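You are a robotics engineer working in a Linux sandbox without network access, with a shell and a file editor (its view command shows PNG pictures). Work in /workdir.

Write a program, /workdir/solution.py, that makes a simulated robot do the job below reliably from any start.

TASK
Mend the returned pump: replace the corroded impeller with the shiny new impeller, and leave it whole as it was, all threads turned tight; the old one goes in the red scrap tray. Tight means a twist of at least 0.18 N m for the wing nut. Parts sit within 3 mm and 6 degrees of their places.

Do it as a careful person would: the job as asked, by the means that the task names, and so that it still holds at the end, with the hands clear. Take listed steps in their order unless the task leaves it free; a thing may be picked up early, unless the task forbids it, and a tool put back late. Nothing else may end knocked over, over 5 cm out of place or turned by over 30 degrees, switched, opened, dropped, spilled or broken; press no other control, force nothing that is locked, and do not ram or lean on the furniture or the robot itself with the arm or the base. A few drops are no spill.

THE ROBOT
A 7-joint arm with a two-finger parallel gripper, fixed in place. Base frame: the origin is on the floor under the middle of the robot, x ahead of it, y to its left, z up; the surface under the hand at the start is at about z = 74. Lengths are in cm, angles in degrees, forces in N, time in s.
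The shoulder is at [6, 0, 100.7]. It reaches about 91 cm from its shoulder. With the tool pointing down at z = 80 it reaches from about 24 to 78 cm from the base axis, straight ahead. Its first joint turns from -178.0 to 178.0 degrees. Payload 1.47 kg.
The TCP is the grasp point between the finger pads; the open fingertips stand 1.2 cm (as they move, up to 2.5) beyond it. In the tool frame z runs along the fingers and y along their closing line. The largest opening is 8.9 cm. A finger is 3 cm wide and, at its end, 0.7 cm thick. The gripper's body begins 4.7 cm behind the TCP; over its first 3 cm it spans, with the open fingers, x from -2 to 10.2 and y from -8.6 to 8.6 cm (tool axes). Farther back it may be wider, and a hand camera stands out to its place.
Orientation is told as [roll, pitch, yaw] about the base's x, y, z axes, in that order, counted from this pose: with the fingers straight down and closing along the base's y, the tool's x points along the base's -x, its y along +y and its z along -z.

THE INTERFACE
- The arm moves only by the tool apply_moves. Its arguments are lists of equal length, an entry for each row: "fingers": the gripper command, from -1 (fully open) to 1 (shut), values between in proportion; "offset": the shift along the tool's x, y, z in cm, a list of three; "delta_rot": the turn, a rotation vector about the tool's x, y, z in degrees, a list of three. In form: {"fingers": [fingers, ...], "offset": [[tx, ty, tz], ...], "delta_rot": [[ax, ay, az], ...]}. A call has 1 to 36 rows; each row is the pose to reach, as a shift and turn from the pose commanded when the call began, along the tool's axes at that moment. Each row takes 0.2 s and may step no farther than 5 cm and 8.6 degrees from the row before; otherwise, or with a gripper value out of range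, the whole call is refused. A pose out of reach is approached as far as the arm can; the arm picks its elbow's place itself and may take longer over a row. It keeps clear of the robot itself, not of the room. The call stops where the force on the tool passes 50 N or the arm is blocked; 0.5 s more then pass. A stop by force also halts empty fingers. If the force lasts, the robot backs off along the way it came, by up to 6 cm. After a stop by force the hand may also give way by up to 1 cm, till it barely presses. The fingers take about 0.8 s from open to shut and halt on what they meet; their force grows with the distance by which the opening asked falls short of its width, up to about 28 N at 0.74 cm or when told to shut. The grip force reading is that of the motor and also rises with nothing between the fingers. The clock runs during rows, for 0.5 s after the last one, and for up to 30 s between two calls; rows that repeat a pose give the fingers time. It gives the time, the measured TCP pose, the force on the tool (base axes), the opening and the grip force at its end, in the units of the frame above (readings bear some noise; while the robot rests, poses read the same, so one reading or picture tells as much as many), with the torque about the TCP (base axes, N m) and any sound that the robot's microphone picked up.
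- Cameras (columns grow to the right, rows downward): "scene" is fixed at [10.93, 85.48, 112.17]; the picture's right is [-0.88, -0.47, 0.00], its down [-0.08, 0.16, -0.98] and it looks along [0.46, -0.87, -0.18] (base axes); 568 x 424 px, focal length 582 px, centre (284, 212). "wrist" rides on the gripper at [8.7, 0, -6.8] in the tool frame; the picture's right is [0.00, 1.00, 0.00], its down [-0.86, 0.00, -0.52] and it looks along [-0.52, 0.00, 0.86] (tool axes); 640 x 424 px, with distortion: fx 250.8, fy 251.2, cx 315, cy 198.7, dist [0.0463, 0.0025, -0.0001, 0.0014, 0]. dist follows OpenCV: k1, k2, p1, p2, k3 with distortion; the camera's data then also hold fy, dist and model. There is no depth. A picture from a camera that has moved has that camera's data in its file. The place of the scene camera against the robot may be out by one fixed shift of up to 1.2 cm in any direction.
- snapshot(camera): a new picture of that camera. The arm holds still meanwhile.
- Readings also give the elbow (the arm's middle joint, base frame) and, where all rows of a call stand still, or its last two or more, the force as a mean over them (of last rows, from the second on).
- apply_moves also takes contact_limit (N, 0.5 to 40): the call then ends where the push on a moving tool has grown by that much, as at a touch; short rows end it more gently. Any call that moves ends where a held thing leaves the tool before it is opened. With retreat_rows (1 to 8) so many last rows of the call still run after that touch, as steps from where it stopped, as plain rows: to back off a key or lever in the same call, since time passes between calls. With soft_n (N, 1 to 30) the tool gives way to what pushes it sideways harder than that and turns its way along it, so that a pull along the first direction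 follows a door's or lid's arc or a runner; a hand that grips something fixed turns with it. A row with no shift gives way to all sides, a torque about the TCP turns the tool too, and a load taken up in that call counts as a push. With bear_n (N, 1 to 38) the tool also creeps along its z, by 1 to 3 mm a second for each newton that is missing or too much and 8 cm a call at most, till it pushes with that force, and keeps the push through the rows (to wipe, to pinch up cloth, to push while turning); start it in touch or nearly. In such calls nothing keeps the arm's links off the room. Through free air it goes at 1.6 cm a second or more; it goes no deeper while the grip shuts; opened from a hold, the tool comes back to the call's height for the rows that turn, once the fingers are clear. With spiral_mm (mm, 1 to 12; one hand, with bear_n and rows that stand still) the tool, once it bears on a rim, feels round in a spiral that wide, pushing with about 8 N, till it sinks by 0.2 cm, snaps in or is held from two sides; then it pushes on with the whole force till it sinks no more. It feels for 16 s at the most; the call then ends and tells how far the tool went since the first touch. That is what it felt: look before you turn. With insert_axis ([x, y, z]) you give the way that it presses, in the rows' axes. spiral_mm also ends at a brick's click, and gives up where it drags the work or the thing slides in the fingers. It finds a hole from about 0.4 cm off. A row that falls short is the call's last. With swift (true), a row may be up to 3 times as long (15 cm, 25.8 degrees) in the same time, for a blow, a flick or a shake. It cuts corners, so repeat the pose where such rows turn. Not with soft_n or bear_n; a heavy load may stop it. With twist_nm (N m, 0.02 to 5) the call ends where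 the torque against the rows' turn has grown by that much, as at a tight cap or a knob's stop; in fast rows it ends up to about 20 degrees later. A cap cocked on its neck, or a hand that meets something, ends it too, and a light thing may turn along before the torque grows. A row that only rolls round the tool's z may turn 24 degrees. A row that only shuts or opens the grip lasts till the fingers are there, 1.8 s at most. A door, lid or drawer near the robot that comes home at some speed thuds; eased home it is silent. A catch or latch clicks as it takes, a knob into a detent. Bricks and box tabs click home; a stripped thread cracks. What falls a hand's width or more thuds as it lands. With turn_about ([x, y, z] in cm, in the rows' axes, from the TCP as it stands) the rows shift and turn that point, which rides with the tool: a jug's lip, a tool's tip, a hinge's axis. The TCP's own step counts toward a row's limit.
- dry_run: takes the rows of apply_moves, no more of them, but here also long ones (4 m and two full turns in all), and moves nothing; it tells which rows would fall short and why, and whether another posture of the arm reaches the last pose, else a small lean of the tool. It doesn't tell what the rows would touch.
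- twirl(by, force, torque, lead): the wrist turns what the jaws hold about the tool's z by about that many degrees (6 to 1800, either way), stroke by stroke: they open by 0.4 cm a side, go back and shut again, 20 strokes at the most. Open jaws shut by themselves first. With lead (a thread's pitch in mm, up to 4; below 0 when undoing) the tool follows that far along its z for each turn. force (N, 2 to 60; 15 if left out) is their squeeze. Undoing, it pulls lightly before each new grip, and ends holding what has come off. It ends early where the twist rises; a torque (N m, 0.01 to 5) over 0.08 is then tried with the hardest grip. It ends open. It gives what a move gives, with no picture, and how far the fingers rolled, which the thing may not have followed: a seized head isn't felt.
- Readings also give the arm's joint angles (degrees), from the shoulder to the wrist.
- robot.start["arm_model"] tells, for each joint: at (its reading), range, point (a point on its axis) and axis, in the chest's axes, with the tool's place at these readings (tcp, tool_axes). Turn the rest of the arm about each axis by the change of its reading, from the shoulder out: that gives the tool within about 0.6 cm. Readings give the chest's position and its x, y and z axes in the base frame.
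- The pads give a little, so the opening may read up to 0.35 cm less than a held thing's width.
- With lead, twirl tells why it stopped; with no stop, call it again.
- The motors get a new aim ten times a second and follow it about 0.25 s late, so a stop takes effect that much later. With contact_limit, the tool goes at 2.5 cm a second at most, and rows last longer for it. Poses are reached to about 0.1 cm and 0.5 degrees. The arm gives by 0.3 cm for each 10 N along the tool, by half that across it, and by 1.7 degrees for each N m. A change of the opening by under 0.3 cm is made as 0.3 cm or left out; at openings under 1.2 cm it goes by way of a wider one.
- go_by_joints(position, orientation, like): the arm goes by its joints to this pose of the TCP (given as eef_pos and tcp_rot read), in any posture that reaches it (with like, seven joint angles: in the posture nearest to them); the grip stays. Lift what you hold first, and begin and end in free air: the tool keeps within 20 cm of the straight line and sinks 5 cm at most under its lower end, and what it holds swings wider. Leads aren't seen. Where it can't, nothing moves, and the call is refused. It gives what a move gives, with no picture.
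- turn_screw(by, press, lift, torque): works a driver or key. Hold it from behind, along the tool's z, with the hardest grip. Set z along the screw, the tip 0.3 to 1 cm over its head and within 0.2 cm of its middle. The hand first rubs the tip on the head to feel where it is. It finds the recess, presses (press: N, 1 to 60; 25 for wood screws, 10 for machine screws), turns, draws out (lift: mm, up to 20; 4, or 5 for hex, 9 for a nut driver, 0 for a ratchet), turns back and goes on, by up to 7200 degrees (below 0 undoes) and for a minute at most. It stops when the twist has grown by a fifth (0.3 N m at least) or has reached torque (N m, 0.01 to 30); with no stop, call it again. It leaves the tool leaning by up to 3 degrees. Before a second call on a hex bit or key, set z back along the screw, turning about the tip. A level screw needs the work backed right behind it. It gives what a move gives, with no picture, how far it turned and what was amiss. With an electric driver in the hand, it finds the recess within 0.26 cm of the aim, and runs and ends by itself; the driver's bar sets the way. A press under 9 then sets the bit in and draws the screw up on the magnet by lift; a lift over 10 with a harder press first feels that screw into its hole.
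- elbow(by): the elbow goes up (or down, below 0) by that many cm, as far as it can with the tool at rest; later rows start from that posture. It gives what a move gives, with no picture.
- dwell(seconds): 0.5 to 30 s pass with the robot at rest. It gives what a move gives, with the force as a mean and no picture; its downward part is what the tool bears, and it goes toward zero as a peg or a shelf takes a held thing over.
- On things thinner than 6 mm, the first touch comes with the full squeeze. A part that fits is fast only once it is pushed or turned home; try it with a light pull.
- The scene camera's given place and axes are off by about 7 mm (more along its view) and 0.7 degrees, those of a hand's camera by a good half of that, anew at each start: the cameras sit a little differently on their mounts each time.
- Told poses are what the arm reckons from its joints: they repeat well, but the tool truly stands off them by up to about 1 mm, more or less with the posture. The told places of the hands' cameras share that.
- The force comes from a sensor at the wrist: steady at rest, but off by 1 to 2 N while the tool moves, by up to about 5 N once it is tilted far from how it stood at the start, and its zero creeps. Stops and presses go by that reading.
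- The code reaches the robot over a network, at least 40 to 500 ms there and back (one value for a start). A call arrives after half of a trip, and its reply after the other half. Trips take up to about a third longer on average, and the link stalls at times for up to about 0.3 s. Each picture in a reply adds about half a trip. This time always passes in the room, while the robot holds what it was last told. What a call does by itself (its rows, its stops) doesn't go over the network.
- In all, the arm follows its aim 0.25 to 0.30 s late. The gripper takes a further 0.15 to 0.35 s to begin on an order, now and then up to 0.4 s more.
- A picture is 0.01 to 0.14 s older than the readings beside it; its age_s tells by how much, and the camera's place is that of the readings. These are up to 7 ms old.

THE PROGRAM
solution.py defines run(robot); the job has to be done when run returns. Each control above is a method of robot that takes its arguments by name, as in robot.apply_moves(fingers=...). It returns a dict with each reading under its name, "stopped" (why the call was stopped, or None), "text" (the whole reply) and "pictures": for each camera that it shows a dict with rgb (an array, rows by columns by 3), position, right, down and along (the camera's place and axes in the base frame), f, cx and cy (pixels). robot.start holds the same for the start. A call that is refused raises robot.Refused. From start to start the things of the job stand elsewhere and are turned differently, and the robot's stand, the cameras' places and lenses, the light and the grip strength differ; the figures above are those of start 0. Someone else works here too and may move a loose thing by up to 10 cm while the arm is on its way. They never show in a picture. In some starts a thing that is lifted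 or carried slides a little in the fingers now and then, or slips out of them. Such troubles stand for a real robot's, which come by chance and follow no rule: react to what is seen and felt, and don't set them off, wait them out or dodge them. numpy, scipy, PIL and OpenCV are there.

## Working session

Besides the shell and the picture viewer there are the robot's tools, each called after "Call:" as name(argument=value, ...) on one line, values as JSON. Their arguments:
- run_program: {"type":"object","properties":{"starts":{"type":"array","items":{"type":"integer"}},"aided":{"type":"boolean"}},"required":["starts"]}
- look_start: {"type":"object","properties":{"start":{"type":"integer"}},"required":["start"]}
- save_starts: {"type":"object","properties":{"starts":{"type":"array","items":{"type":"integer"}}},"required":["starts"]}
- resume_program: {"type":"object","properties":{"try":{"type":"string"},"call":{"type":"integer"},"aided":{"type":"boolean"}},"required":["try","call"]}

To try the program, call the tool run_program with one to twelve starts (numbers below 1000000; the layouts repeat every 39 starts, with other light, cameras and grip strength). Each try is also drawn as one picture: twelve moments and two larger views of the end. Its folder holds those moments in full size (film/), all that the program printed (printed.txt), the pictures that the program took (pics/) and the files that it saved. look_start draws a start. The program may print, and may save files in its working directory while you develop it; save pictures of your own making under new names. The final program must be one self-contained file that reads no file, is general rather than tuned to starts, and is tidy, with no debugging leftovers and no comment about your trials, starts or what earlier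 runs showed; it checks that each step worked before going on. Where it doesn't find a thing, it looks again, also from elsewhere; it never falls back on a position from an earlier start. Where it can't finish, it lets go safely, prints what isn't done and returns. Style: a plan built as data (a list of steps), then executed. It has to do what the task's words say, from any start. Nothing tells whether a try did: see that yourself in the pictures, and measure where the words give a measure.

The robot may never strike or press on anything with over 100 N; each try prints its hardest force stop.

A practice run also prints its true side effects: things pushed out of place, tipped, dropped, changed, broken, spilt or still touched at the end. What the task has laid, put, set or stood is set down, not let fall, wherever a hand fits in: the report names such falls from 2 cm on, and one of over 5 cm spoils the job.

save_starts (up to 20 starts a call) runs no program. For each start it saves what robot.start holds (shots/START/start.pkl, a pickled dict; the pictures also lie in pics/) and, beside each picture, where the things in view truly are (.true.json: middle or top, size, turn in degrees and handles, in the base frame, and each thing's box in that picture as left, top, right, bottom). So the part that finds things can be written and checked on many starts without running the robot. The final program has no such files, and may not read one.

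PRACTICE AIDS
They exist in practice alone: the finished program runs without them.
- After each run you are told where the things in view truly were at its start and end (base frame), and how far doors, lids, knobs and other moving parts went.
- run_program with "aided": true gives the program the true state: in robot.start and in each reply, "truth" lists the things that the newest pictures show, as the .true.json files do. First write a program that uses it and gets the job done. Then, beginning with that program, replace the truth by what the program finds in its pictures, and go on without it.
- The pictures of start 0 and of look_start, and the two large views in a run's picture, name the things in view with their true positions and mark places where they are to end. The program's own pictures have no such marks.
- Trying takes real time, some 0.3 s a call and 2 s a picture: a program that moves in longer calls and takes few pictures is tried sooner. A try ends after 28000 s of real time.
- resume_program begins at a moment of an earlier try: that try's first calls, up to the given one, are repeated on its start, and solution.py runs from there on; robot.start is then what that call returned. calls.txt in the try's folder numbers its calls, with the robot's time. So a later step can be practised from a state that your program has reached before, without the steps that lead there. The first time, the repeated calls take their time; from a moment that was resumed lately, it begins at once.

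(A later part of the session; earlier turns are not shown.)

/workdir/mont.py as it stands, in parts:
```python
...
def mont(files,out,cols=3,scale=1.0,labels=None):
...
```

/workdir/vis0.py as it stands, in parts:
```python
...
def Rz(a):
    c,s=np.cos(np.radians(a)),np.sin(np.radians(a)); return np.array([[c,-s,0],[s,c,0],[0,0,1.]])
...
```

```bash
cd /workdir && cat vis0.py && cat t2.py && cat mont.py && ls runs && ls runs/011_start0 runs/009_start4 runs/010_start4
```

```text
import numpy as np, cv2, pickle
from scipy.spatial.transform import Rotation as Rot
from scipy.optimize import least_squares
R0=np.diag([-1.,1.,-1.])
def rpy(r,p,y): return Rot.from_euler('xyz',[r,p,y],degrees=True).as_matrix()@R0
def Rz(a):
    c,s=np.cos(np.radians(a)),np.sin(np.radians(a)); return np.array([[c,-s,0],[s,c,0],[0,0,1.]])
def ring(r,z,n=24,at=(0,0)):
    a=np.arange(n)*2*np.pi/n; r=r*2/(1+np.cos(np.pi/n))
    return np.c_[at[0]+r*np.cos(a),at[1]+r*np.sin(a),np.full(n,z)]
class View:
    def __init__(s,f):
        d=pickle.load(open(f,'rb')); P=d['P']; s.d=d
        s.rgb=P['rgb'].astype(np.float32)
        s.K=np.array([[P['f'],0,P['cx']],[0,P.get('fy',P['f']),P['cy']],[0,0,1]]); s.dist=np.array(P.get('dist',np.zeros(5)),float)
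        s.R0=Rot.from_matrix(np.c_[P['right'],P['down'],P['along']]).as_matrix(); s.C0=np.array(P['position'],float)
        s.cal(np.zeros(6)); s.p=np.array(d['eef']); s.T=rpy(*d['rot']); s.gap=d.get('gap')
    def cal(s,c):
        s.R=s.R0@Rot.from_rotvec(c[:3],degrees=True).as_matrix(); s.C=s.C0+s.R0@c[3:6]
    def flat(s,X):
        q=(X-s.C)@s.R; return q[...,:2]/q[...,2:]*s.K[0,0]
    def pix(s,X):
        q=(X-s.C)@s.R; x,y=q[...,0]/q[...,2],q[...,1]/q[...,2]; r=x*x+y*y; k1,k2,p1,p2,k3=s.dist
        return np.stack([(x*k+2*p1*x*y+p2*(r+2*x*x))*s.K[0,0]+s.K[0,2],(y*k+2*p2*x*y+p1*(r+2*y*y))*s.K[1,1]+s.K[1,2]],-1)
    def unpix(s,uv): return cv2.undistortPoints(np.asarray(uv,float).reshape(-1,1,2),s.K,s.dist).reshape(-1,2)*s.K[0,0]
def sdist(polys,pts):
    out=np.full(len(pts),1e9)
    for q in polys:
        h=q[cv2.convexHull(q.astype(np.float32),returnPoints=False).ravel()]
        e=np.roll(h,-1,0)-h; n=np.c_[e[:,1],-e[:,0]]/np.maximum(np.hypot(*e.T),1e-9)[:,None]
        out=np.minimum(out,(pts@n.T-(h*n).sum(1)).max(1))
    return out
def brass(v):
    r,g,b=np.moveaxis(v.rgb,2,0)
    return np.minimum((g-b),(r-b)*0.7)/(g+b+12)
def contour(v,F,thr,box,up=3):
    x0,y0,x1,y1=box; x0=max(x0,0);y0=max(y0,0)
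    m=(cv2.resize(F[y0:y1,x0:x1],None,fx=up,fy=up,interpolation=cv2.INTER_CUBIC)>thr).astype(np.uint8)
    cs=[c[:,0] for c in cv2.findContours(m,cv2.RETR_EXTERNAL,cv2.CHAIN_APPROX_NONE)[0] if len(c)>8*up]
    if not cs: return np.zeros((0,2))
    c=np.concatenate(cs); c=c[(c[:,0]>0)&(c[:,1]>0)&(c[:,0]<m.shape[1]-1)&(c[:,1]<m.shape[0]-1)][::2]
    return (c+0.5)/up-0.5+[x0,y0]
def nut(g):
    rb,rt,h,t=g[:4]; w=np.reshape(g[4:],(-1,2))
    W=np.array([[r,y,z] for r,z in w for y in (-t,t)])
    return [np.r_[ring(rb,0),ring(rt,h-0.1),ring(rt-0.1,h)],W,W*[-1,1,1]]
G0=np.array([0.7,0.67,0.9,0.175, 0.6,0.15,1.6,1.05,1.6,1.7,1.15,1.8,0.6,0.9])
def outline(v,parts,spacing=1.5):
    polys=[v.pix(q) for q in parts]; P=[];N=[]
    for i,q in enumerate(polys):
        h=q[cv2.convexHull(q.astype(np.float32),returnPoints=False).ravel()]
        e=np.roll(h,-1,0)-h; L=np.hypot(*e.T); S=np.r_[0,np.cumsum(L)]
        t=np.arange(0,S[-1],spacing); k=np.searchsorted(S,t,'right')-1
        p=h[k]+e[k]*((t-S[k])/L[k])[:,None]; n=np.c_[e[k,1],-e[k,0]]/L[k,None]
        keep=sdist(polys[:i]+polys[i+1:],p)>0.7
        P.append(p[keep]);N.append(n[keep])
    return np.concatenate(P),np.concatenate(N)
def sample(img,uv):
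    uv=np.asarray(uv,np.float32)
    return cv2.remap(img,uv[...,0],uv[...,1],cv2.INTER_CUBIC,borderMode=cv2.BORDER_REPLICATE)
def snap_edges(v,p,n,reach=2.0):
    r,g,b=np.moveaxis(v.rgb,2,0)
    img=np.dstack([(r+g+b)/3*0.5,r-b,g-(r+b)/2])
    t=np.arange(-reach-0.5,reach+0.51,0.25)
    prof=sample(img,p[:,None]+n[:,None]*t[None,:,None])
    G=np.linalg.norm(prof[:,4:]-prof[:,:-4],axis=2); t=t[2:-2]
    peak=(G[:,1:-1]>=G[:,2:])&(G[:,1:-1]>G[:,:-2])
    S=np.where(peak,np.sqrt(G[:,1:-1])*np.exp(-0.5*(t[1:-1]/reach)**2),0); k=S.argmax(1)+1; i=np.arange(len(p))
    a,b,c=G[i,k-1],G[i,k],G[i,k+1]
    off=t[k]+0.125*(a-c)/np.minimum(a-2*b+c,-1e-6)
    ok=(S.max(1)>2)&(p[:,0]>3)&(p[:,0]<636)&(p[:,1]>3)&(p[:,1]<420)
    return (p+n*off[:,None])[ok]
from t1 import *
def snapped(V,P,g,rad=5.3):
    E=[]
    for v in V:
        for k,parts in enumerate(nuts(P,g,rad)):
            uv=v.pix(np.concatenate(parts))
            if uv[:,1].min()<2 or (uv[:,1].max()>221 and abs(uv[:,0].mean()-315)<60 and v.gap<1): continue
            pts=snap_edges(v,*outline(v,parts)); E.append((v,k,v.unpix(pts),pts))
    return E
G1=np.array([0.7,0.7,0.9,0.175, 0.6,0.15,1.6,1.0,1.6,1.7,1.15,1.85,0.55,1.0])
CAL={}
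if __name__=='__main__':
  for s in range(12):
    V,P=setup(s,['C1','C2','C3','C4','C5','S1','S2']); P0=P.copy()
    E=edges(V,P,G1); x=np.r_[P,np.zeros(6),0]
    f=lambda x: np.r_[res(E,x[:3],G1,x[3:9])-x[9],x[3:9]*1.0]
    for sc in (4,1): x=least_squares(f,x,loss='cauchy',f_scale=sc).x
    y=np.r_[x[:9],0,5.3,G1]
    for it in range(3):
        res(E,y[:3],y[11:],y[3:9],y[10]); E=snapped(V,y[:3],y[11:],y[10])
        f2=lambda y:np.r_[res(E,y[:3],y[11:],y[3:9],y[10]),y[9],y[3:9],(y[11:]-G1)*3]
        y=least_squares(f2,y,loss='cauchy',f_scale=0.3).x
    print(s,'dP',np.round(y[:3]-P0,2),'cal',np.round(y[3:9],2),'med',np.round(np.median(abs(f2(y))),2),'|',*np.round(y[10:],2))
    CAL[s]=y[3:9]
    out=[]
    for v in V[:5]:
        Ev=[e for e in E if e[0] is v]
        z=least_squares(lambda z:res(Ev,y[:3]+z,y[11:],y[3:9],y[10]),np.zeros(3),loss='cauchy',f_scale=0.3).x; out.append(np.round(z[:2],3).tolist())
    print('     ',out)
  pickle.dump(CAL,open('cal.pkl','wb'))
import cv2,numpy as np,sys
def mont(files,out,cols=3,scale=1.0,labels=None):
    ims=[cv2.imread(f) if isinstance(f,str) else f for f in files]
    ims=[cv2.resize(i,None,fx=scale,fy=scale,interpolation=cv2.INTER_AREA if scale<1 else cv2.INTER_CUBIC) for i in ims]
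    h=max(i.shape[0] for i in ims);w=max(i.shape[1] for i in ims)
    rows=(len(ims)+cols-1)//cols
    M=np.zeros((rows*h,cols*w,3),np.uint8)
    for k,i in enumerate(ims):
        r,c=divmod(k,cols);M[r*h:r*h+i.shape[0],c*w:c*w+i.shape[1]]=i
        cv2.putText(M,str(labels[k] if labels else k),(c*w+4,r*h+16),0,0.55,(0,255,255),2)
    cv2.imwrite(out,M)
if __name__=='__main__':
    mont(sys.argv[4:],sys.argv[1],int(sys.argv[2]),float(sys.argv[3]))
002_start1
004_start4
005_start4
006_start4
007_start4
008_start4
009_start2
009_start4
009_start8
010_start4
011_start0
011_start1
011_start10
011_start11
011_start2
011_start3
011_start4
011_start5
011_start6
011_start7
011_start8
011_start9
runs/009_start4:
calls.txt
cover0.pkl
cover0.png
cover1.pkl
cover1.png
cover2.pkl
cover2.png
cover3.pkl
cover3.png
cover4.pkl
cover4.png
cover4s.pkl
cover4s.png
cover5.pkl
cover5.png
cover5s.pkl
cover5s.png
cover6.pkl
cover6.png
cover7.pkl
cover7.png
film
film.png
held0.pkl
held0.png
held1.pkl
held1.png
held2.pkl
held2.png
log.txt
nut0.pkl
nut0.png
nut1.pkl
nut1.png
nut2.pkl
nut2.png
open0.pkl
open0.png
open1.pkl
open1.png
open2.pkl
open2.png
open3.pkl
open3.png
pics
printed.txt
put0.pkl
put0.png
put1.pkl
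put1.png
put2.pkl
put2.png
putb0.pkl
putb0.png
putb1.pkl
putb1.png
putb2.pkl
putb2.png
solution.py

runs/010_start4:
calls.txt
done.pkl
done.png
film
film.png
ins.pkl
ins.png
ins2.pkl
ins2.png
log.txt
new0.pkl
new0.png
new1.pkl
new1.png
new2.pkl
new2.png
new3.pkl
new3.png
new4.pkl
new4.png
new5.pkl
new5.png
old0.pkl
old0.png
old1.pkl
old1.png
old2.pkl
old2.png
old3.pkl
old3.png
old4.pkl
old4.png
old5.pkl
old5.png
old6.pkl
old6.png
pics
printed.txt
shaft0.pkl
shaft0.png
shaft1.pkl
shaft1.png
shaft2.pkl
shaft2.png
shaft3.pkl
shaft3.png
solution.py

runs/011_start0:
C1.pkl
C1.png
C2.pkl
C2.png
C3.pkl
C3.png
C4.pkl
C4.png
C5.pkl
C5.png
I1.pkl
I1.png
S1.pkl
S1.png
S2.pkl
S2.png
calls.txt
film
film.png
log.txt
pics
printed.txt
solution.py
```

```bash
cd /workdir && cat t1.py && ls src shots/0 shots/0/* && cat tab.py && python3 mont.py v/a.png 3 0.8 runs/011_start0/{S1,S2,C1,C2,C3,C4,C5,I1}.png start0/pics/000_wrist.png
```

```text
from vis0 import *
import sys
from mont import mont
def setup(s,names,R='011'):
    V=[View(f'runs/{R}_start{s}/{n}.pkl') for n in names]
    T=V[0].d['truth']; cov=[t for t in T if 'cover' in t['name']][0]; py=cov['yaw']+90
    c=np.array(cov['centre'])+Rz(py)@[0.85,0,0]; 
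    return V,np.array([c[0],c[1],py])
def nuts(P,g,rad=5.3):
    return [[ (q@Rz(P[2]-90).T+np.array([P[0],P[1],82.2])+Rz(P[2]+180+120*k)@[rad,0,0]) for q in nut(g)] for k in range(3)]
def edges(V,P,g,thr=0.13):
    E=[]
    for v in V:
        F=brass(v)
        for k,parts in enumerate(nuts(P,g)):
            uv=v.pix(np.concatenate(parts)); lo=(uv.min(0)-14).astype(int); hi=(uv.max(0)+14).astype(int)
            if uv[:,1].min()<2 or (hi[1]>235 and abs(uv[:,0].mean()-315)<60 and v.gap<1): continue
            pts=contour(v,F,thr,(lo[0],lo[1],hi[0],hi[1]))
            if len(pts)>10: E.append((v,k,v.unpix(pts),pts))
    return E
def res(E,P,g,cal,rad=5.3):
    N=nuts(P,g,rad)
    for v in {e[0] for e in E}: v.cal(cal)
    return np.concatenate([sdist([v.flat(q) for q in N[k]],pts) for v,k,pts,_ in E])
if __name__=='__main__':
  ims=[]
  for s in range(12):
    V,P=setup(s,['C1','C2','C3','C4','C5','S1','S2']); P0=P.copy()
    E=edges(V,P,G0); x=np.r_[P,np.zeros(6),0]
    f=lambda x: np.r_[res(E,x[:3],G0,x[3:9])-x[9],x[3:9]*1.0]
    for sc in (4,1,0.4): x=least_squares(f,x,loss='cauchy',f_scale=sc,diff_step=None,x_scale=1).x
    r=f(x)
    x2=least_squares(lambda y:np.r_[res(E,y[:3],y[11:],y[3:9],y[10])-y[9],y[3:9],(y[11:]-G0)*3],np.r_[x,5.3,G0],loss='cauchy',f_scale=0.4).x
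    print(s,'dP',np.round(x[:3]-P0,2),'cal',np.round(x[3:],2),'med',np.round(np.median(abs(r)),2),'|',np.round(x2[9:],2))
    f(x)
    if s in (0,1,4,8):
      for v,k,pts,raw in E[:8]:
        c=raw.mean(0).astype(int); S=4; im=cv2.warpAffine(v.rgb[...,::-1].astype(np.uint8),np.array([[S,0,-(c[0]-28)*S],[0,S,-(c[1]-28)*S]],float),(56*S,56*S),flags=cv2.INTER_CUBIC)
        for q in nuts(x[:3],G0)[k]: cv2.polylines(im,[cv2.convexHull(((v.pix(q)-(c-28))*S).round().astype(np.int32))],True,(0,255,0),1)
        for p in raw: im[tuple(np.clip(((p-(c-28))*S).round().astype(int)[::-1],0,56*S-1))]=(0,0,255)
        ims.append(im)
  mont(ims,'v/a.png',8)
shots/0/start.pkl

shots/0:
pics
start.pkl

shots/0/pics:
000_scene.json
000_scene.png
000_scene.true.json
000_wrist.json
000_wrist.png
000_wrist.true.json

src:
import json,pickle,numpy as np
for s in range(39):
    d=pickle.load(open(f'shots/{s}/start.pkl','rb'))
    T={}
    for c in ('scene','wrist'):
        for t in json.load(open(f'shots/{s}/pics/000_{c}.true.json'))['things']:
            T[(t['name'],tuple(t.get('centre',t.get('top'))))]=t
    print(s,d['eef_pos'],d['tcp_rot'],np.round(d['pictures']['scene']['position']),d['pictures']['scene']['rgb'].shape,d['pictures']['wrist']['rgb'].shape,d['pictures']['wrist']['f'])
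    for k,t in T.items(): print('    ',k[0],k[1],t['size'],t['yaw'],t.get('foot_top_z'),end=';')
    print()
```

View /workdir/v/a.png

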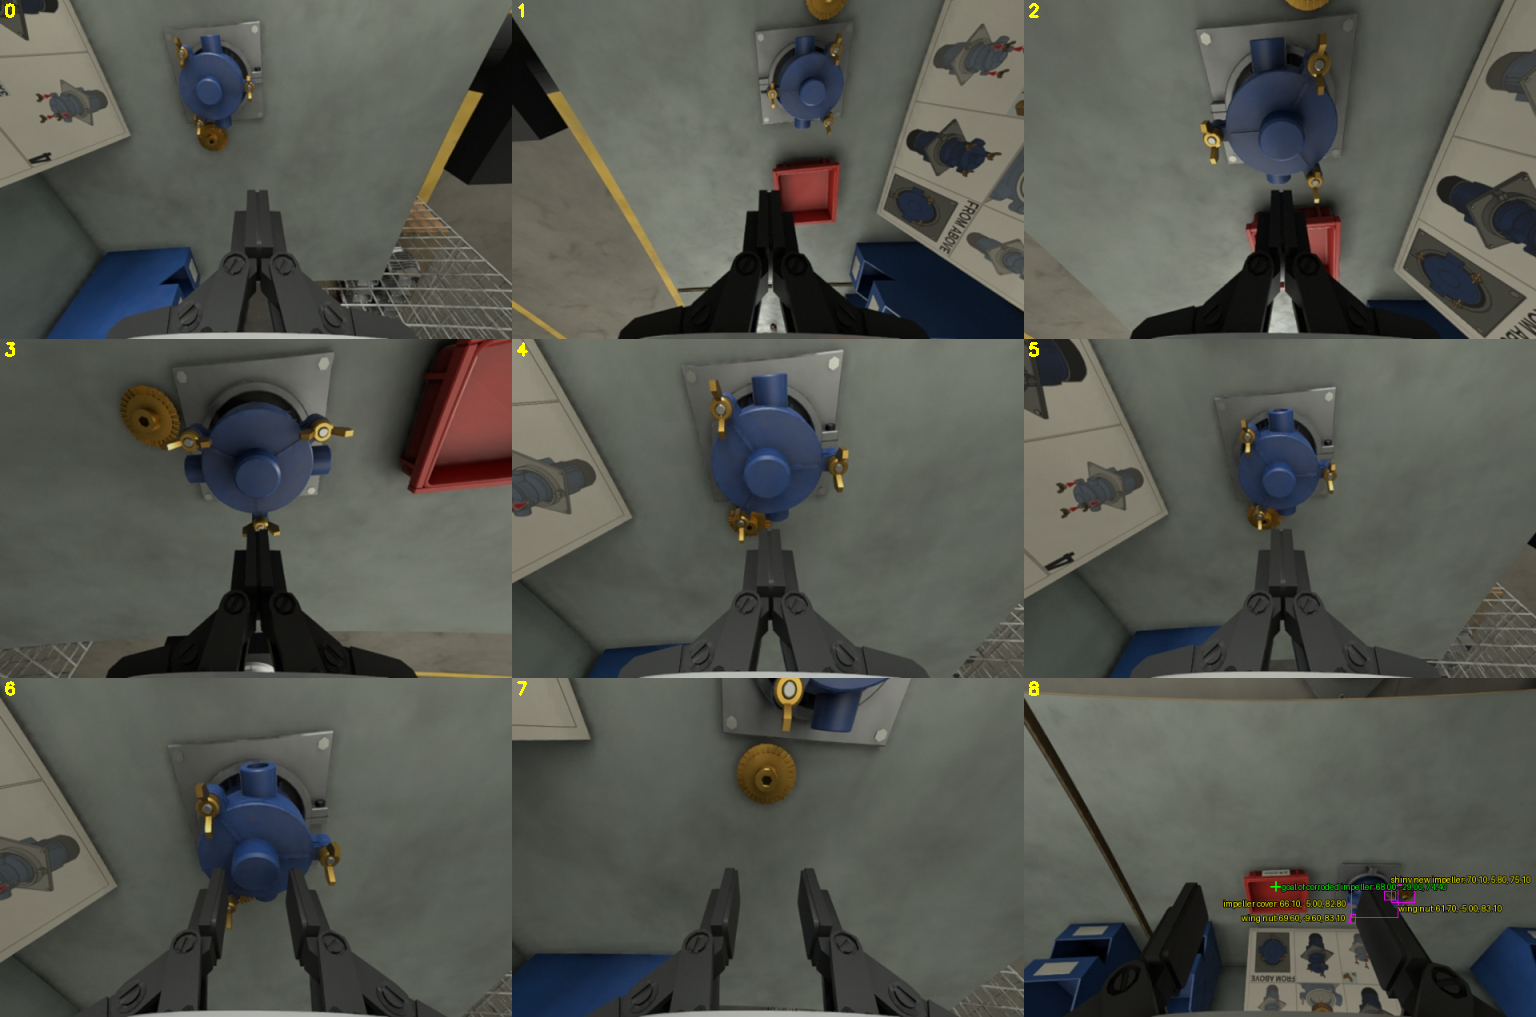

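```bash
cd /workdir && python3 mont.py v/a.png 3 0.8 runs/009_start4/{nut0,held0,put0,cover0,cover2,cover4,cover6,open0,open2}.png; python3 mont.py v/b.png 3 0.8 runs/010_start4/{old0,old2,old4,old6,shaft0,shaft2,new1,new3,new5}.png; cat runs/010_start4/solution.py | sed -n '/^def run/,$p'; cat runs/009_start4/solution.py | sed -n '/^def run/,$p'
```

```text
def run(robot):
    a=Arm(robot); a.R=rpy(0,0,90); a.p=np.array([62,5,87.])
    c=np.array([62,5,0.])
    a.joints([62,5,90],90); a.grip(3.6)
    a.move([62,5,84.3],hold=2); a.snap('old0'); a.grip(0); a.snap('old1')
    for k in range(10): a.move(a.p+[0,0,0.25],hold=2,tag='lift')
    a.snap('old2'); a.move([62,5,90]); a.snap('old3')
    a.go([63,-19,90],90); a.move([63,-19,79]); a.snap('old4')
    a.move([63,-19,77],step=0.2,contact_limit=3,tag='down'); a.grip(3.6); a.snap('old5'); a.move([63,-19,90]); a.snap('old6')
    a.go([62,9,87],90); a.snap('shaft0'); a.move([62,13.7,86]); a.snap('shaft1'); a.move([62,11,86]); a.snap('shaft2'); a.move([62,5,86]); a.snap('shaft3'); a.move([62,5,90])
    yaw=90-40+60
    a.go([42.4,-11.7,90],yaw); a.move([42.4,-11.7,80],hold=1); a.snap('new0');
    a.move(a.p+a.R[:,0]*-5+[0,0,-2],hold=1); a.snap('new1'); a.move([42.4,-11.7,80])
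    a.move([42.4,-11.7,77.6],hold=2); a.snap('new2'); a.grip(0); a.snap('new3'); a.move([42.4,-11.7,90]); a.snap('new4')
    a.joints([62,5,90],90); a.snap('new5')
    for d in [(0,0,0),(0.1,0,0),(0.2,0,0),(0.3,0,0),(0,0.1,0),(0,0.2,0),(0,0,3),(0,0,6),(0,0,10),(0,0,15),(0,0,30)]:
        a.move([62+d[0],5+d[1],86.6],rpy(0,0,90+d[2]),hold=2,tag='above')
        a.move([62+d[0],5+d[1],84.0],step=0.15,contact_limit=8,tag=f'touch {d}')
        a.snap('ins')
        a.move([62+d[0],5+d[1],86.6])
    a.move([62.25,5,86.6],rpy(0,0,90),hold=2,tag='above')
    a.move([62.25,5,84.0],step=0.15,contact_limit=2,tag=f'touch')
    a.move(hold=2,bear_n=15,spiral_mm=4,tag='spiral'); a.sync(); a.snap('ins2')
    a.grip(3.6); a.move([62,9,87]); a.snap('done')
def run(robot):
    t0=time.time()
    a=Arm(robot)
    nuts=[np.array(t['centre']) for t in tr(robot.start,'nut')]
    c=np.mean(nuts,0); py=tr(robot.start,'cover')[0]['yaw']+90
    Q=Rz(py)
    a.move(g=G(3.8))
    a.joints([c[0],c[1],95],py+90)
    for i,n in enumerate(nuts):
        a.go([n[0],n[1],90],py+90); a.move([n[0],n[1],85.75]); a.snap(f'nut{i}')
        a.strokes(12,-1)
        a.grip(0); a.roll(-180); a.move(a.p+[0,0,0.4],hold=2,tag='pull')
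        if a.last['contact_force'][2]<-3: log('STUCK'); return
        a.move([n[0],n[1],90]); a.snap(f'held{i}')
        q=c+Q@[-18,-12+6*i,0]
        a.go([q[0],q[1],90],py-90); a.move([q[0],q[1],78.2])
        a.move([q[0],q[1],77.0],step=0.1,contact_limit=2,tag='down'); a.grip(3.8); a.snap(f'put{i}'); a.move([q[0],q[1],81]); a.snap(f'putb{i}');a.move([q[0],q[1],90])
    a.go([c[0],c[1],90],py+90,G(5)); a.snap('cover0')
    a.move([c[0],c[1],85.2]); a.snap('cover1'); a.grip(0); a.snap('cover2')
    for k in range(6): a.move(a.p+[0,0,0.25],hold=2,tag='lift')
    a.snap('cover3'); a.move([c[0],c[1],92]); a.snap('cover4'); a.snap('cover4s','scene')
    q=c+Q@[-18,14,0]
    a.go([q[0],q[1],92],py+90); a.move([q[0],q[1],80]); a.snap('cover5'); a.snap('cover5s','scene')
    a.move([q[0],q[1],77.0],step=0.1,contact_limit=3,tag='down'); a.grip(5); a.snap('cover6'); a.move([q[0],q[1],82]); a.snap('cover7'); a.move([q[0],q[1],92])
    a.go([c[0],c[1],90],py+90,G(5)); a.snap('open0')
    a.move([c[0],c[1]+4,87]); a.snap('open1')
    a.move([c[0],c[1]+7,86]); a.snap('open2')
    a.move([c[0],c[1],87]); a.snap('open3')
    log('real',time.time()-t0)
```

View /workdir/v/a.png

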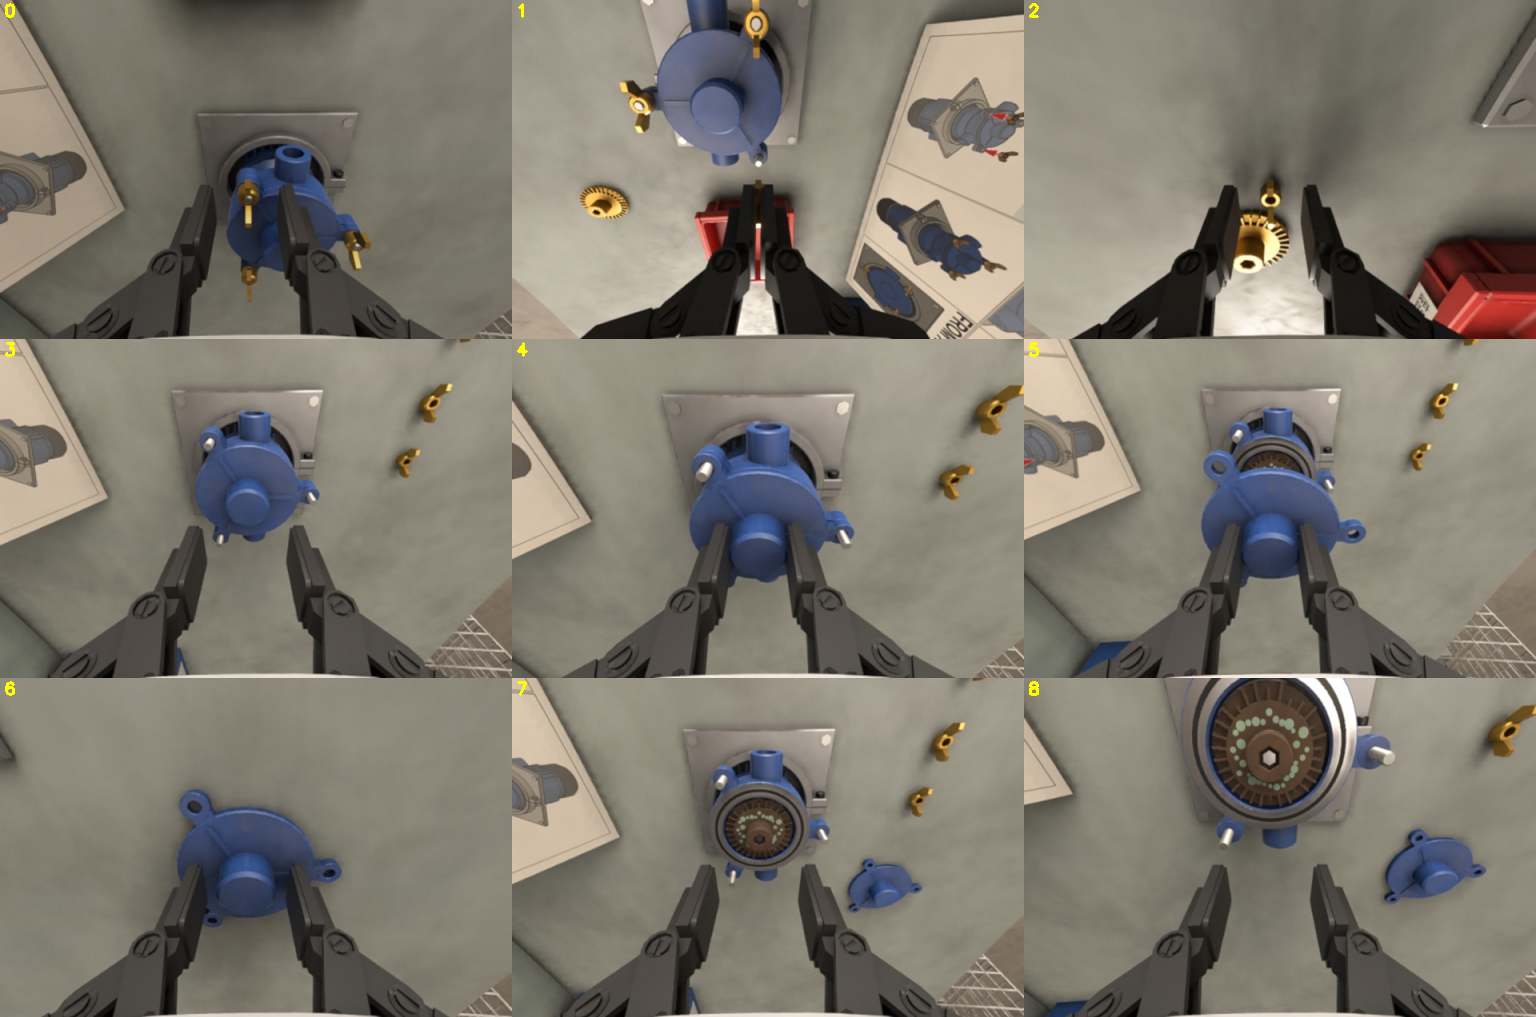

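View /workdir/v/b.png

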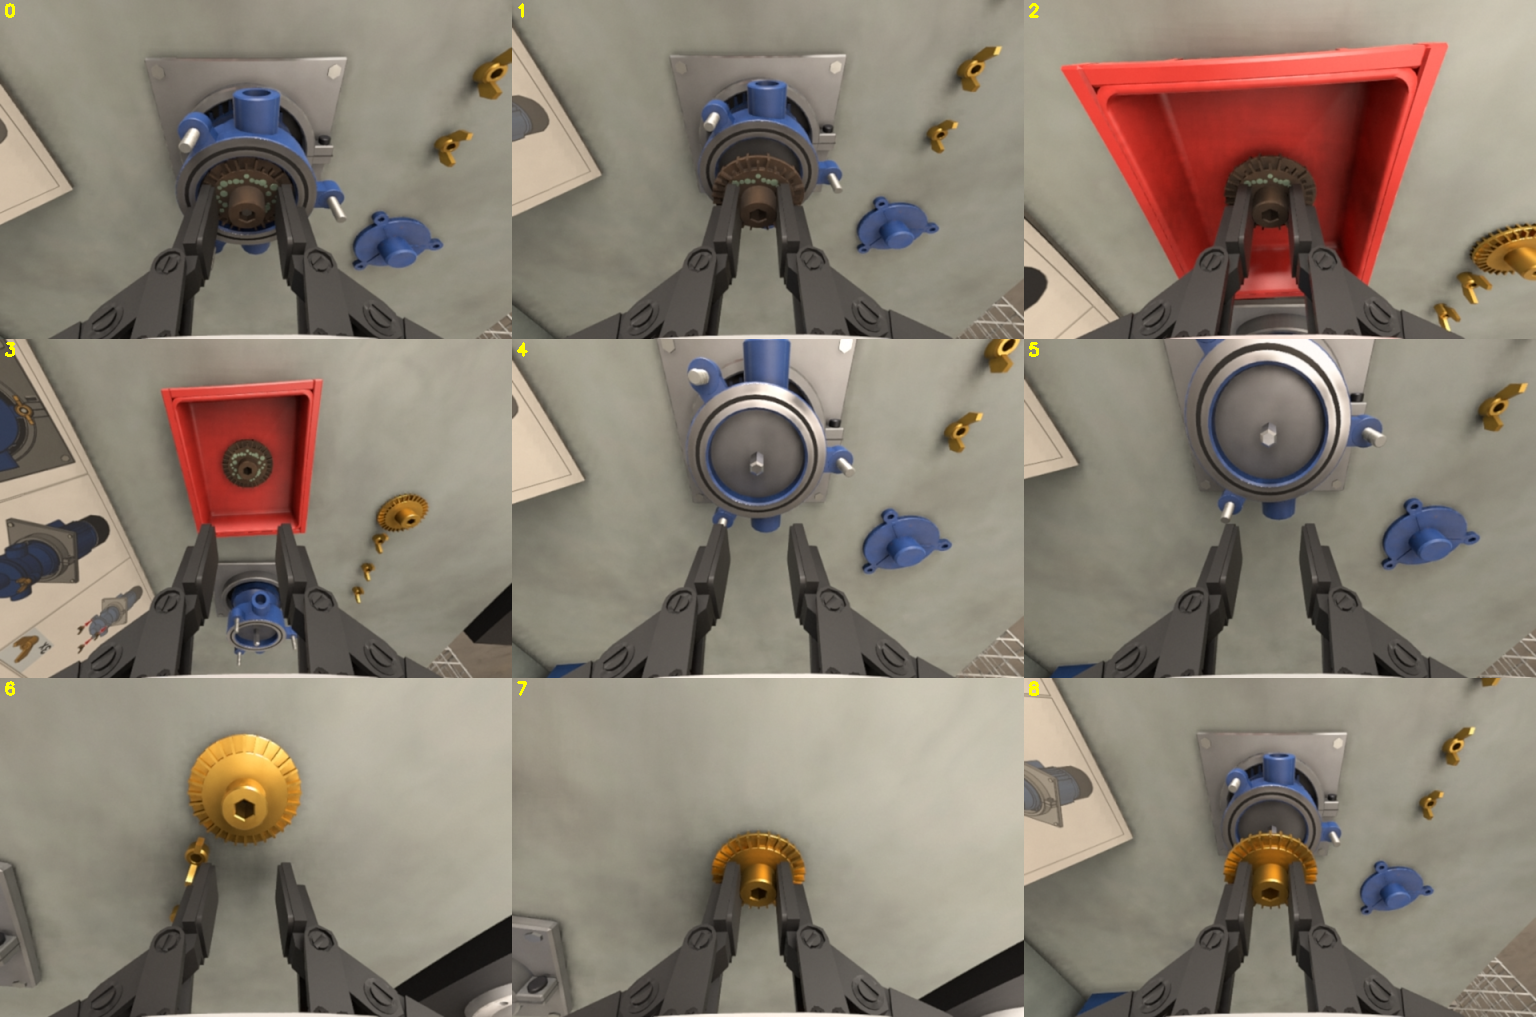

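```bash
cd /workdir && sed -i 's/    def unpix(s,uv): return cv2/    def unpix(s,uv): return np.zeros((0,2)) if not len(uv) else cv2/' vis0.py && sed -i 's/pts=snap_edges(v,\*outline(v,parts)); E.append/pts=snap_edges(v,*outline(v,parts))\n            if len(pts)>5: E.append/' t2.py && time OMP_NUM_THREADS=1 python3 t2.py 2>&1 | cut -c1-200; ls runs/005_start4
```

```text
0 dP [ 0.07 -0.09  0.24] cal [-0.06 -0.06 -0.25 -0.29 -0.35 -0.58] med 0.21 | 5.29 0.63 0.69 0.97 0.16 0.59 0.17 1.6 1.02 1.59 1.82 1.12 1.95 0.41 1.04
      [[0.002, 0.005], [-0.008, -0.003], [-0.006, -0.0], [-0.007, -0.009], [0.005, -0.008]]
1 dP [-0.12 -0.11  0.03] cal [ 0.25 -0.19 -0.15 -0.21  0.39 -0.07] med 0.25 | 5.29 0.67 0.66 0.89 0.16 0.63 0.1 1.57 0.92 1.59 1.73 1.11 1.83 0.55 0.98
      [[-0.002, 0.002], [-0.003, -0.013], [-0.002, -0.002], [0.014, -0.001], [-0.001, 0.004]]
2 dP [-0.13  0.12  0.06] cal [ 0.14 -0.   -0.14  0.23 -0.16  0.37] med 0.25 | 5.29 0.64 0.68 0.97 0.16 0.59 0.16 1.58 1.01 1.58 1.84 1.11 1.93 0.47 1.04
      [[-0.009, 0.007], [-0.002, -0.011], [0.001, 0.011], [-0.013, -0.004], [-0.001, -0.005]]
3 dP [0.17 0.04 0.18] cal [ 0.2  -0.14 -0.25  0.07 -0.28 -0.8 ] med 0.17 | 5.3 0.65 0.69 0.92 0.17 0.62 0.12 1.59 0.94 1.59 1.78 1.11 1.87 0.5 1.03
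      [[-0.001, 0.004], [-0.001, -0.008], [0.001, 0.007], [-0.001, -0.023], [-0.0, 0.001]]
4 dP [0.06 0.07 0.16] cal [ 0.03  0.74  0.06  0.2   0.04 -0.09] med 0.2 | 5.29 0.63 0.68 0.97 0.17 0.59 0.16 1.58 0.99 1.59 1.8 1.11 1.91 0.48 1.04
      [[-0.002, -0.002], [-0.0, 0.006], [-0.002, -0.001], [-0.01, -0.002], [0.002, -0.001]]
5 dP [-0.01 -0.16 -0.28] cal [-0.28  0.34  0.31 -0.27  0.22 -0.63] med 0.24 | 5.33 0.66 0.68 0.92 0.16 0.65 0.09 1.59 0.93 1.6 1.76 1.13 1.88 0.51 1.03
      [[-0.001, 0.001], [-0.005, -0.012], [0.0, -0.003], [0.001, 0.019], [0.003, -0.002]]
6 dP [ 0.02 -0.11  0.04] cal [ 0.3   0.38 -0.45 -0.51  0.38  0.61] med 0.22 | 5.31 0.64 0.69 0.95 0.17 0.59 0.16 1.59 0.98 1.6 1.79 1.12 1.91 0.49 1.04
      [[0.004, 0.011], [-0.012, -0.03], [0.001, 0.003], [0.003, 0.0], [0.0, -0.01]]
7 dP [0.18 0.01 0.15] cal [ 0.06  0.2  -0.12  0.05  0.23 -0.19] med 0.19 | 5.31 0.67 0.69 0.91 0.17 0.64 0.1 1.59 0.94 1.6 1.75 1.1 1.82 0.54 1.01
      [[-0.002, -0.0], [0.0, -0.017], [-0.004, 0.0], [-0.005, 0.019], [0.008, -0.001]]
8 dP [-0.04 -0.01  0.33] cal [-0.14  0.17 -0.38  0.06  0.33 -0.84] med 0.25 | 5.28 0.65 0.67 0.92 0.16 0.62 0.13 1.57 0.94 1.59 1.73 1.1 1.88 0.5 1.03
      [[0.009, 0.006], [-0.012, 0.015], [-0.003, -0.003], [-0.005, -0.008], [-0.004, -0.008]]
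9 dP [ 0.21  0.03 -0.13] cal [-0.73  0.06 -0.09 -0.06  0.22 -0.16] med 0.22 | 5.31 0.64 0.68 0.93 0.17 0.63 0.12 1.56 0.95 1.59 1.77 1.11 1.88 0.52 1.02
      [[-0.002, 0.008], [-0.005, -0.0], [-0.002, -0.001], [-0.005, 0.006], [0.0, -0.008]]
10 dP [ 0.09  0.05 -0.08] cal [ 0.44  0.16  0.13 -0.06 -0.13  0.19] med 0.25 | 5.29 0.63 0.67 0.97 0.17 0.59 0.16 1.57 1.01 1.59 1.83 1.09 1.91 0.5 1.03
      [[0.001, -0.002], [0.002, 0.011], [0.006, -0.006], [0.015, -0.006], [-0.014, 0.011]]
11 dP [-0.08 -0.03  0.01] cal [ 0.37 -0.16  0.31 -0.5   0.72  0.07] med 0.22 | 5.32 0.64 0.69 0.95 0.17 0.61 0.14 1.57 0.98 1.6 1.81 1.11 1.9 0.52 1.02
      [[-0.003, 0.005], [0.0, -0.019], [-0.001, 0.0], [-0.026, -0.004], [0.004, 0.007]]
calls.txt
f0.4.pkl
f0.4.png
f0.pkl
f0.png
f1.3.pkl
f1.3.png
f2.pkl
f2.png
f3.pkl
f3.png
f4.pkl
f4.png
f5.pkl
f5.png
f7.pkl
f7.png
f8.9.pkl
f8.9.png
film
film.png
n0.pkl
n0.png
n1.pkl
n1.png
pics
printed.txt
s0.pkl
s0.png
solution.py
u0.pkl
u0.png
u1.pkl
u1.png
u2.pkl
u2.png
u3.pkl
u3.png
u4.pkl
u4.png
u5.pkl
u5.png
u6.pkl
u6.png
u7.pkl
u7.png
u8.pkl
u8.png
real	0m32.564s
user	0m32.227s
sys	0m0.230s
```

```bash
cd /workdir && cat > crop.py <<'E'
import cv2,sys,numpy as np
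from mont import mont
def crop(f,cx,cy,h,S):
    im=cv2.imread(f) if isinstance(f,str) else f
    return cv2.warpAffine(im,np.array([[S,0,-(cx-h)*S],[0,S,-(cy-h)*S]],float),(int(2*h*S),int(2*h*S)),flags=cv2.INTER_CUBIC)
E
python3 -c "
from crop import *
A='runs/009_start4/';B='runs/010_start4/'
mont([crop(A+'cover7.png',310,150,100,2.2),crop(A+'cover4.png',310,230,125,1.76),crop(A+'held0.png',308,270,55,4),crop(B+'new1.png',305,135,80,2.75),crop(B+'new5.png',308,240,70,3.14),crop(B+'shaft2.png',305,110,55,4),crop(A+'putb0.png',320,180,40,5.5),crop(A+'held1.png',308,270,55,4),crop(A+'open2.png',305,90,55,4)],'v/a.png',3)"
```

```text
(no output)
```

View /workdir/v/a.png

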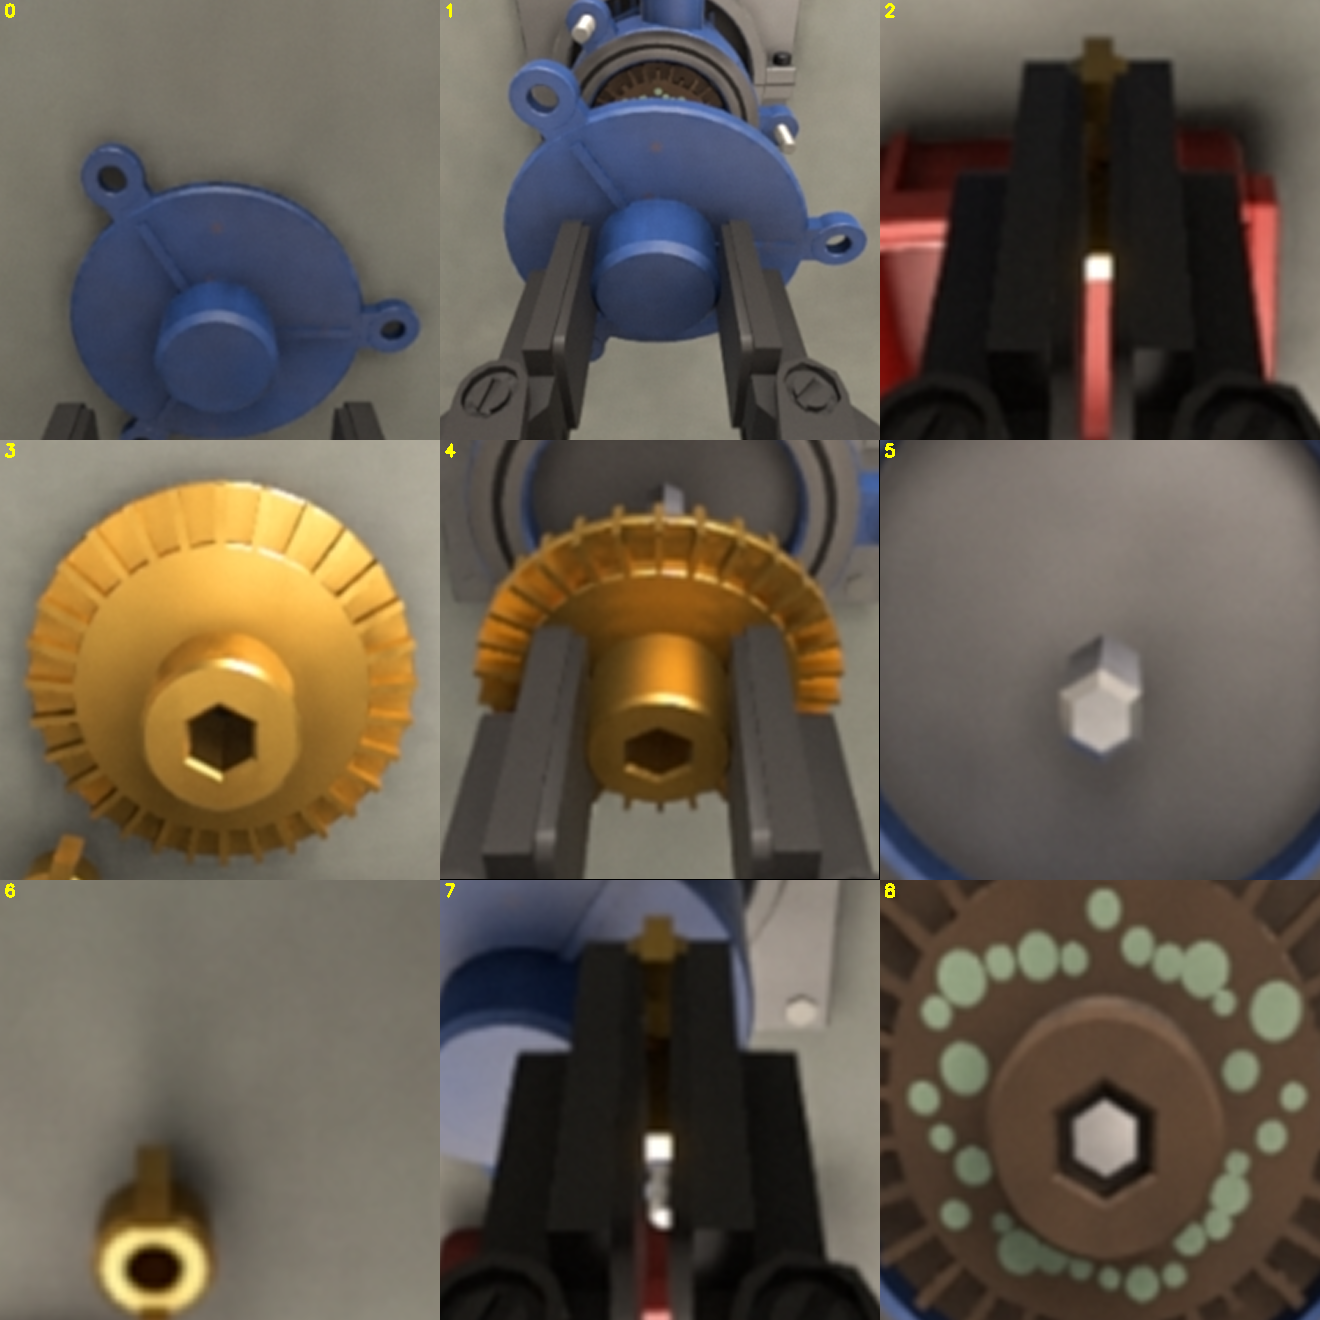

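```bash
cd /workdir && python3 - <<'E'
import json,pickle,numpy as np
from vis0 import Rz
import cv2
ims=[]
for s in range(39):
    T={}
    for c in ('scene','wrist'):
        for t in json.load(open(f'shots/{s}/pics/000_{c}.true.json'))['things']: T[t['name']]=t
    g=lambda n:next((t for k,t in T.items() if n in k),None)
    im=np.full((200,150,3),255,np.uint8)
    P=lambda p:(int((p[0]-35)*2),int((45-p[1])*1.9))
    d=pickle.load(open(f'shots/{s}/start.pkl','rb'))
    for n,col in (('leaflet',(0,0,0)),('tray',(0,0,255)),('cover',(255,0,0)),('shiny',(0,160,220))):
        t=g(n)
        if t is None: continue
        c=np.array(t.get('centre',t.get('top')))
        q=[P(c+Rz(t['yaw'])@[a*t['size'][0]/2,b*t['size'][1]/2,0]) for a,b in((1,1),(1,-1),(-1,-1),(-1,1))]
        cv2.polylines(im,[np.array(q)],True,col,1)
    cv2.circle(im,P(d['eef_pos']),2,(0,160,0),-1); cv2.ellipse(im,P((0,0)),(154,146),0,0,360,(200,200,200))
    cv2.rectangle(im,(0,0),(149,199),(128,128,128))
    cv2.putText(im,str(s),(3,195),0,0.5,(0,0,0),1); ims.append(im)
M=np.vstack([np.hstack((ims+[ims[0]*0])[i*10:i*10+10]) for i in range(4)]); cv2.imwrite('v/a.png',M)
E
```

```text
(no output)
```

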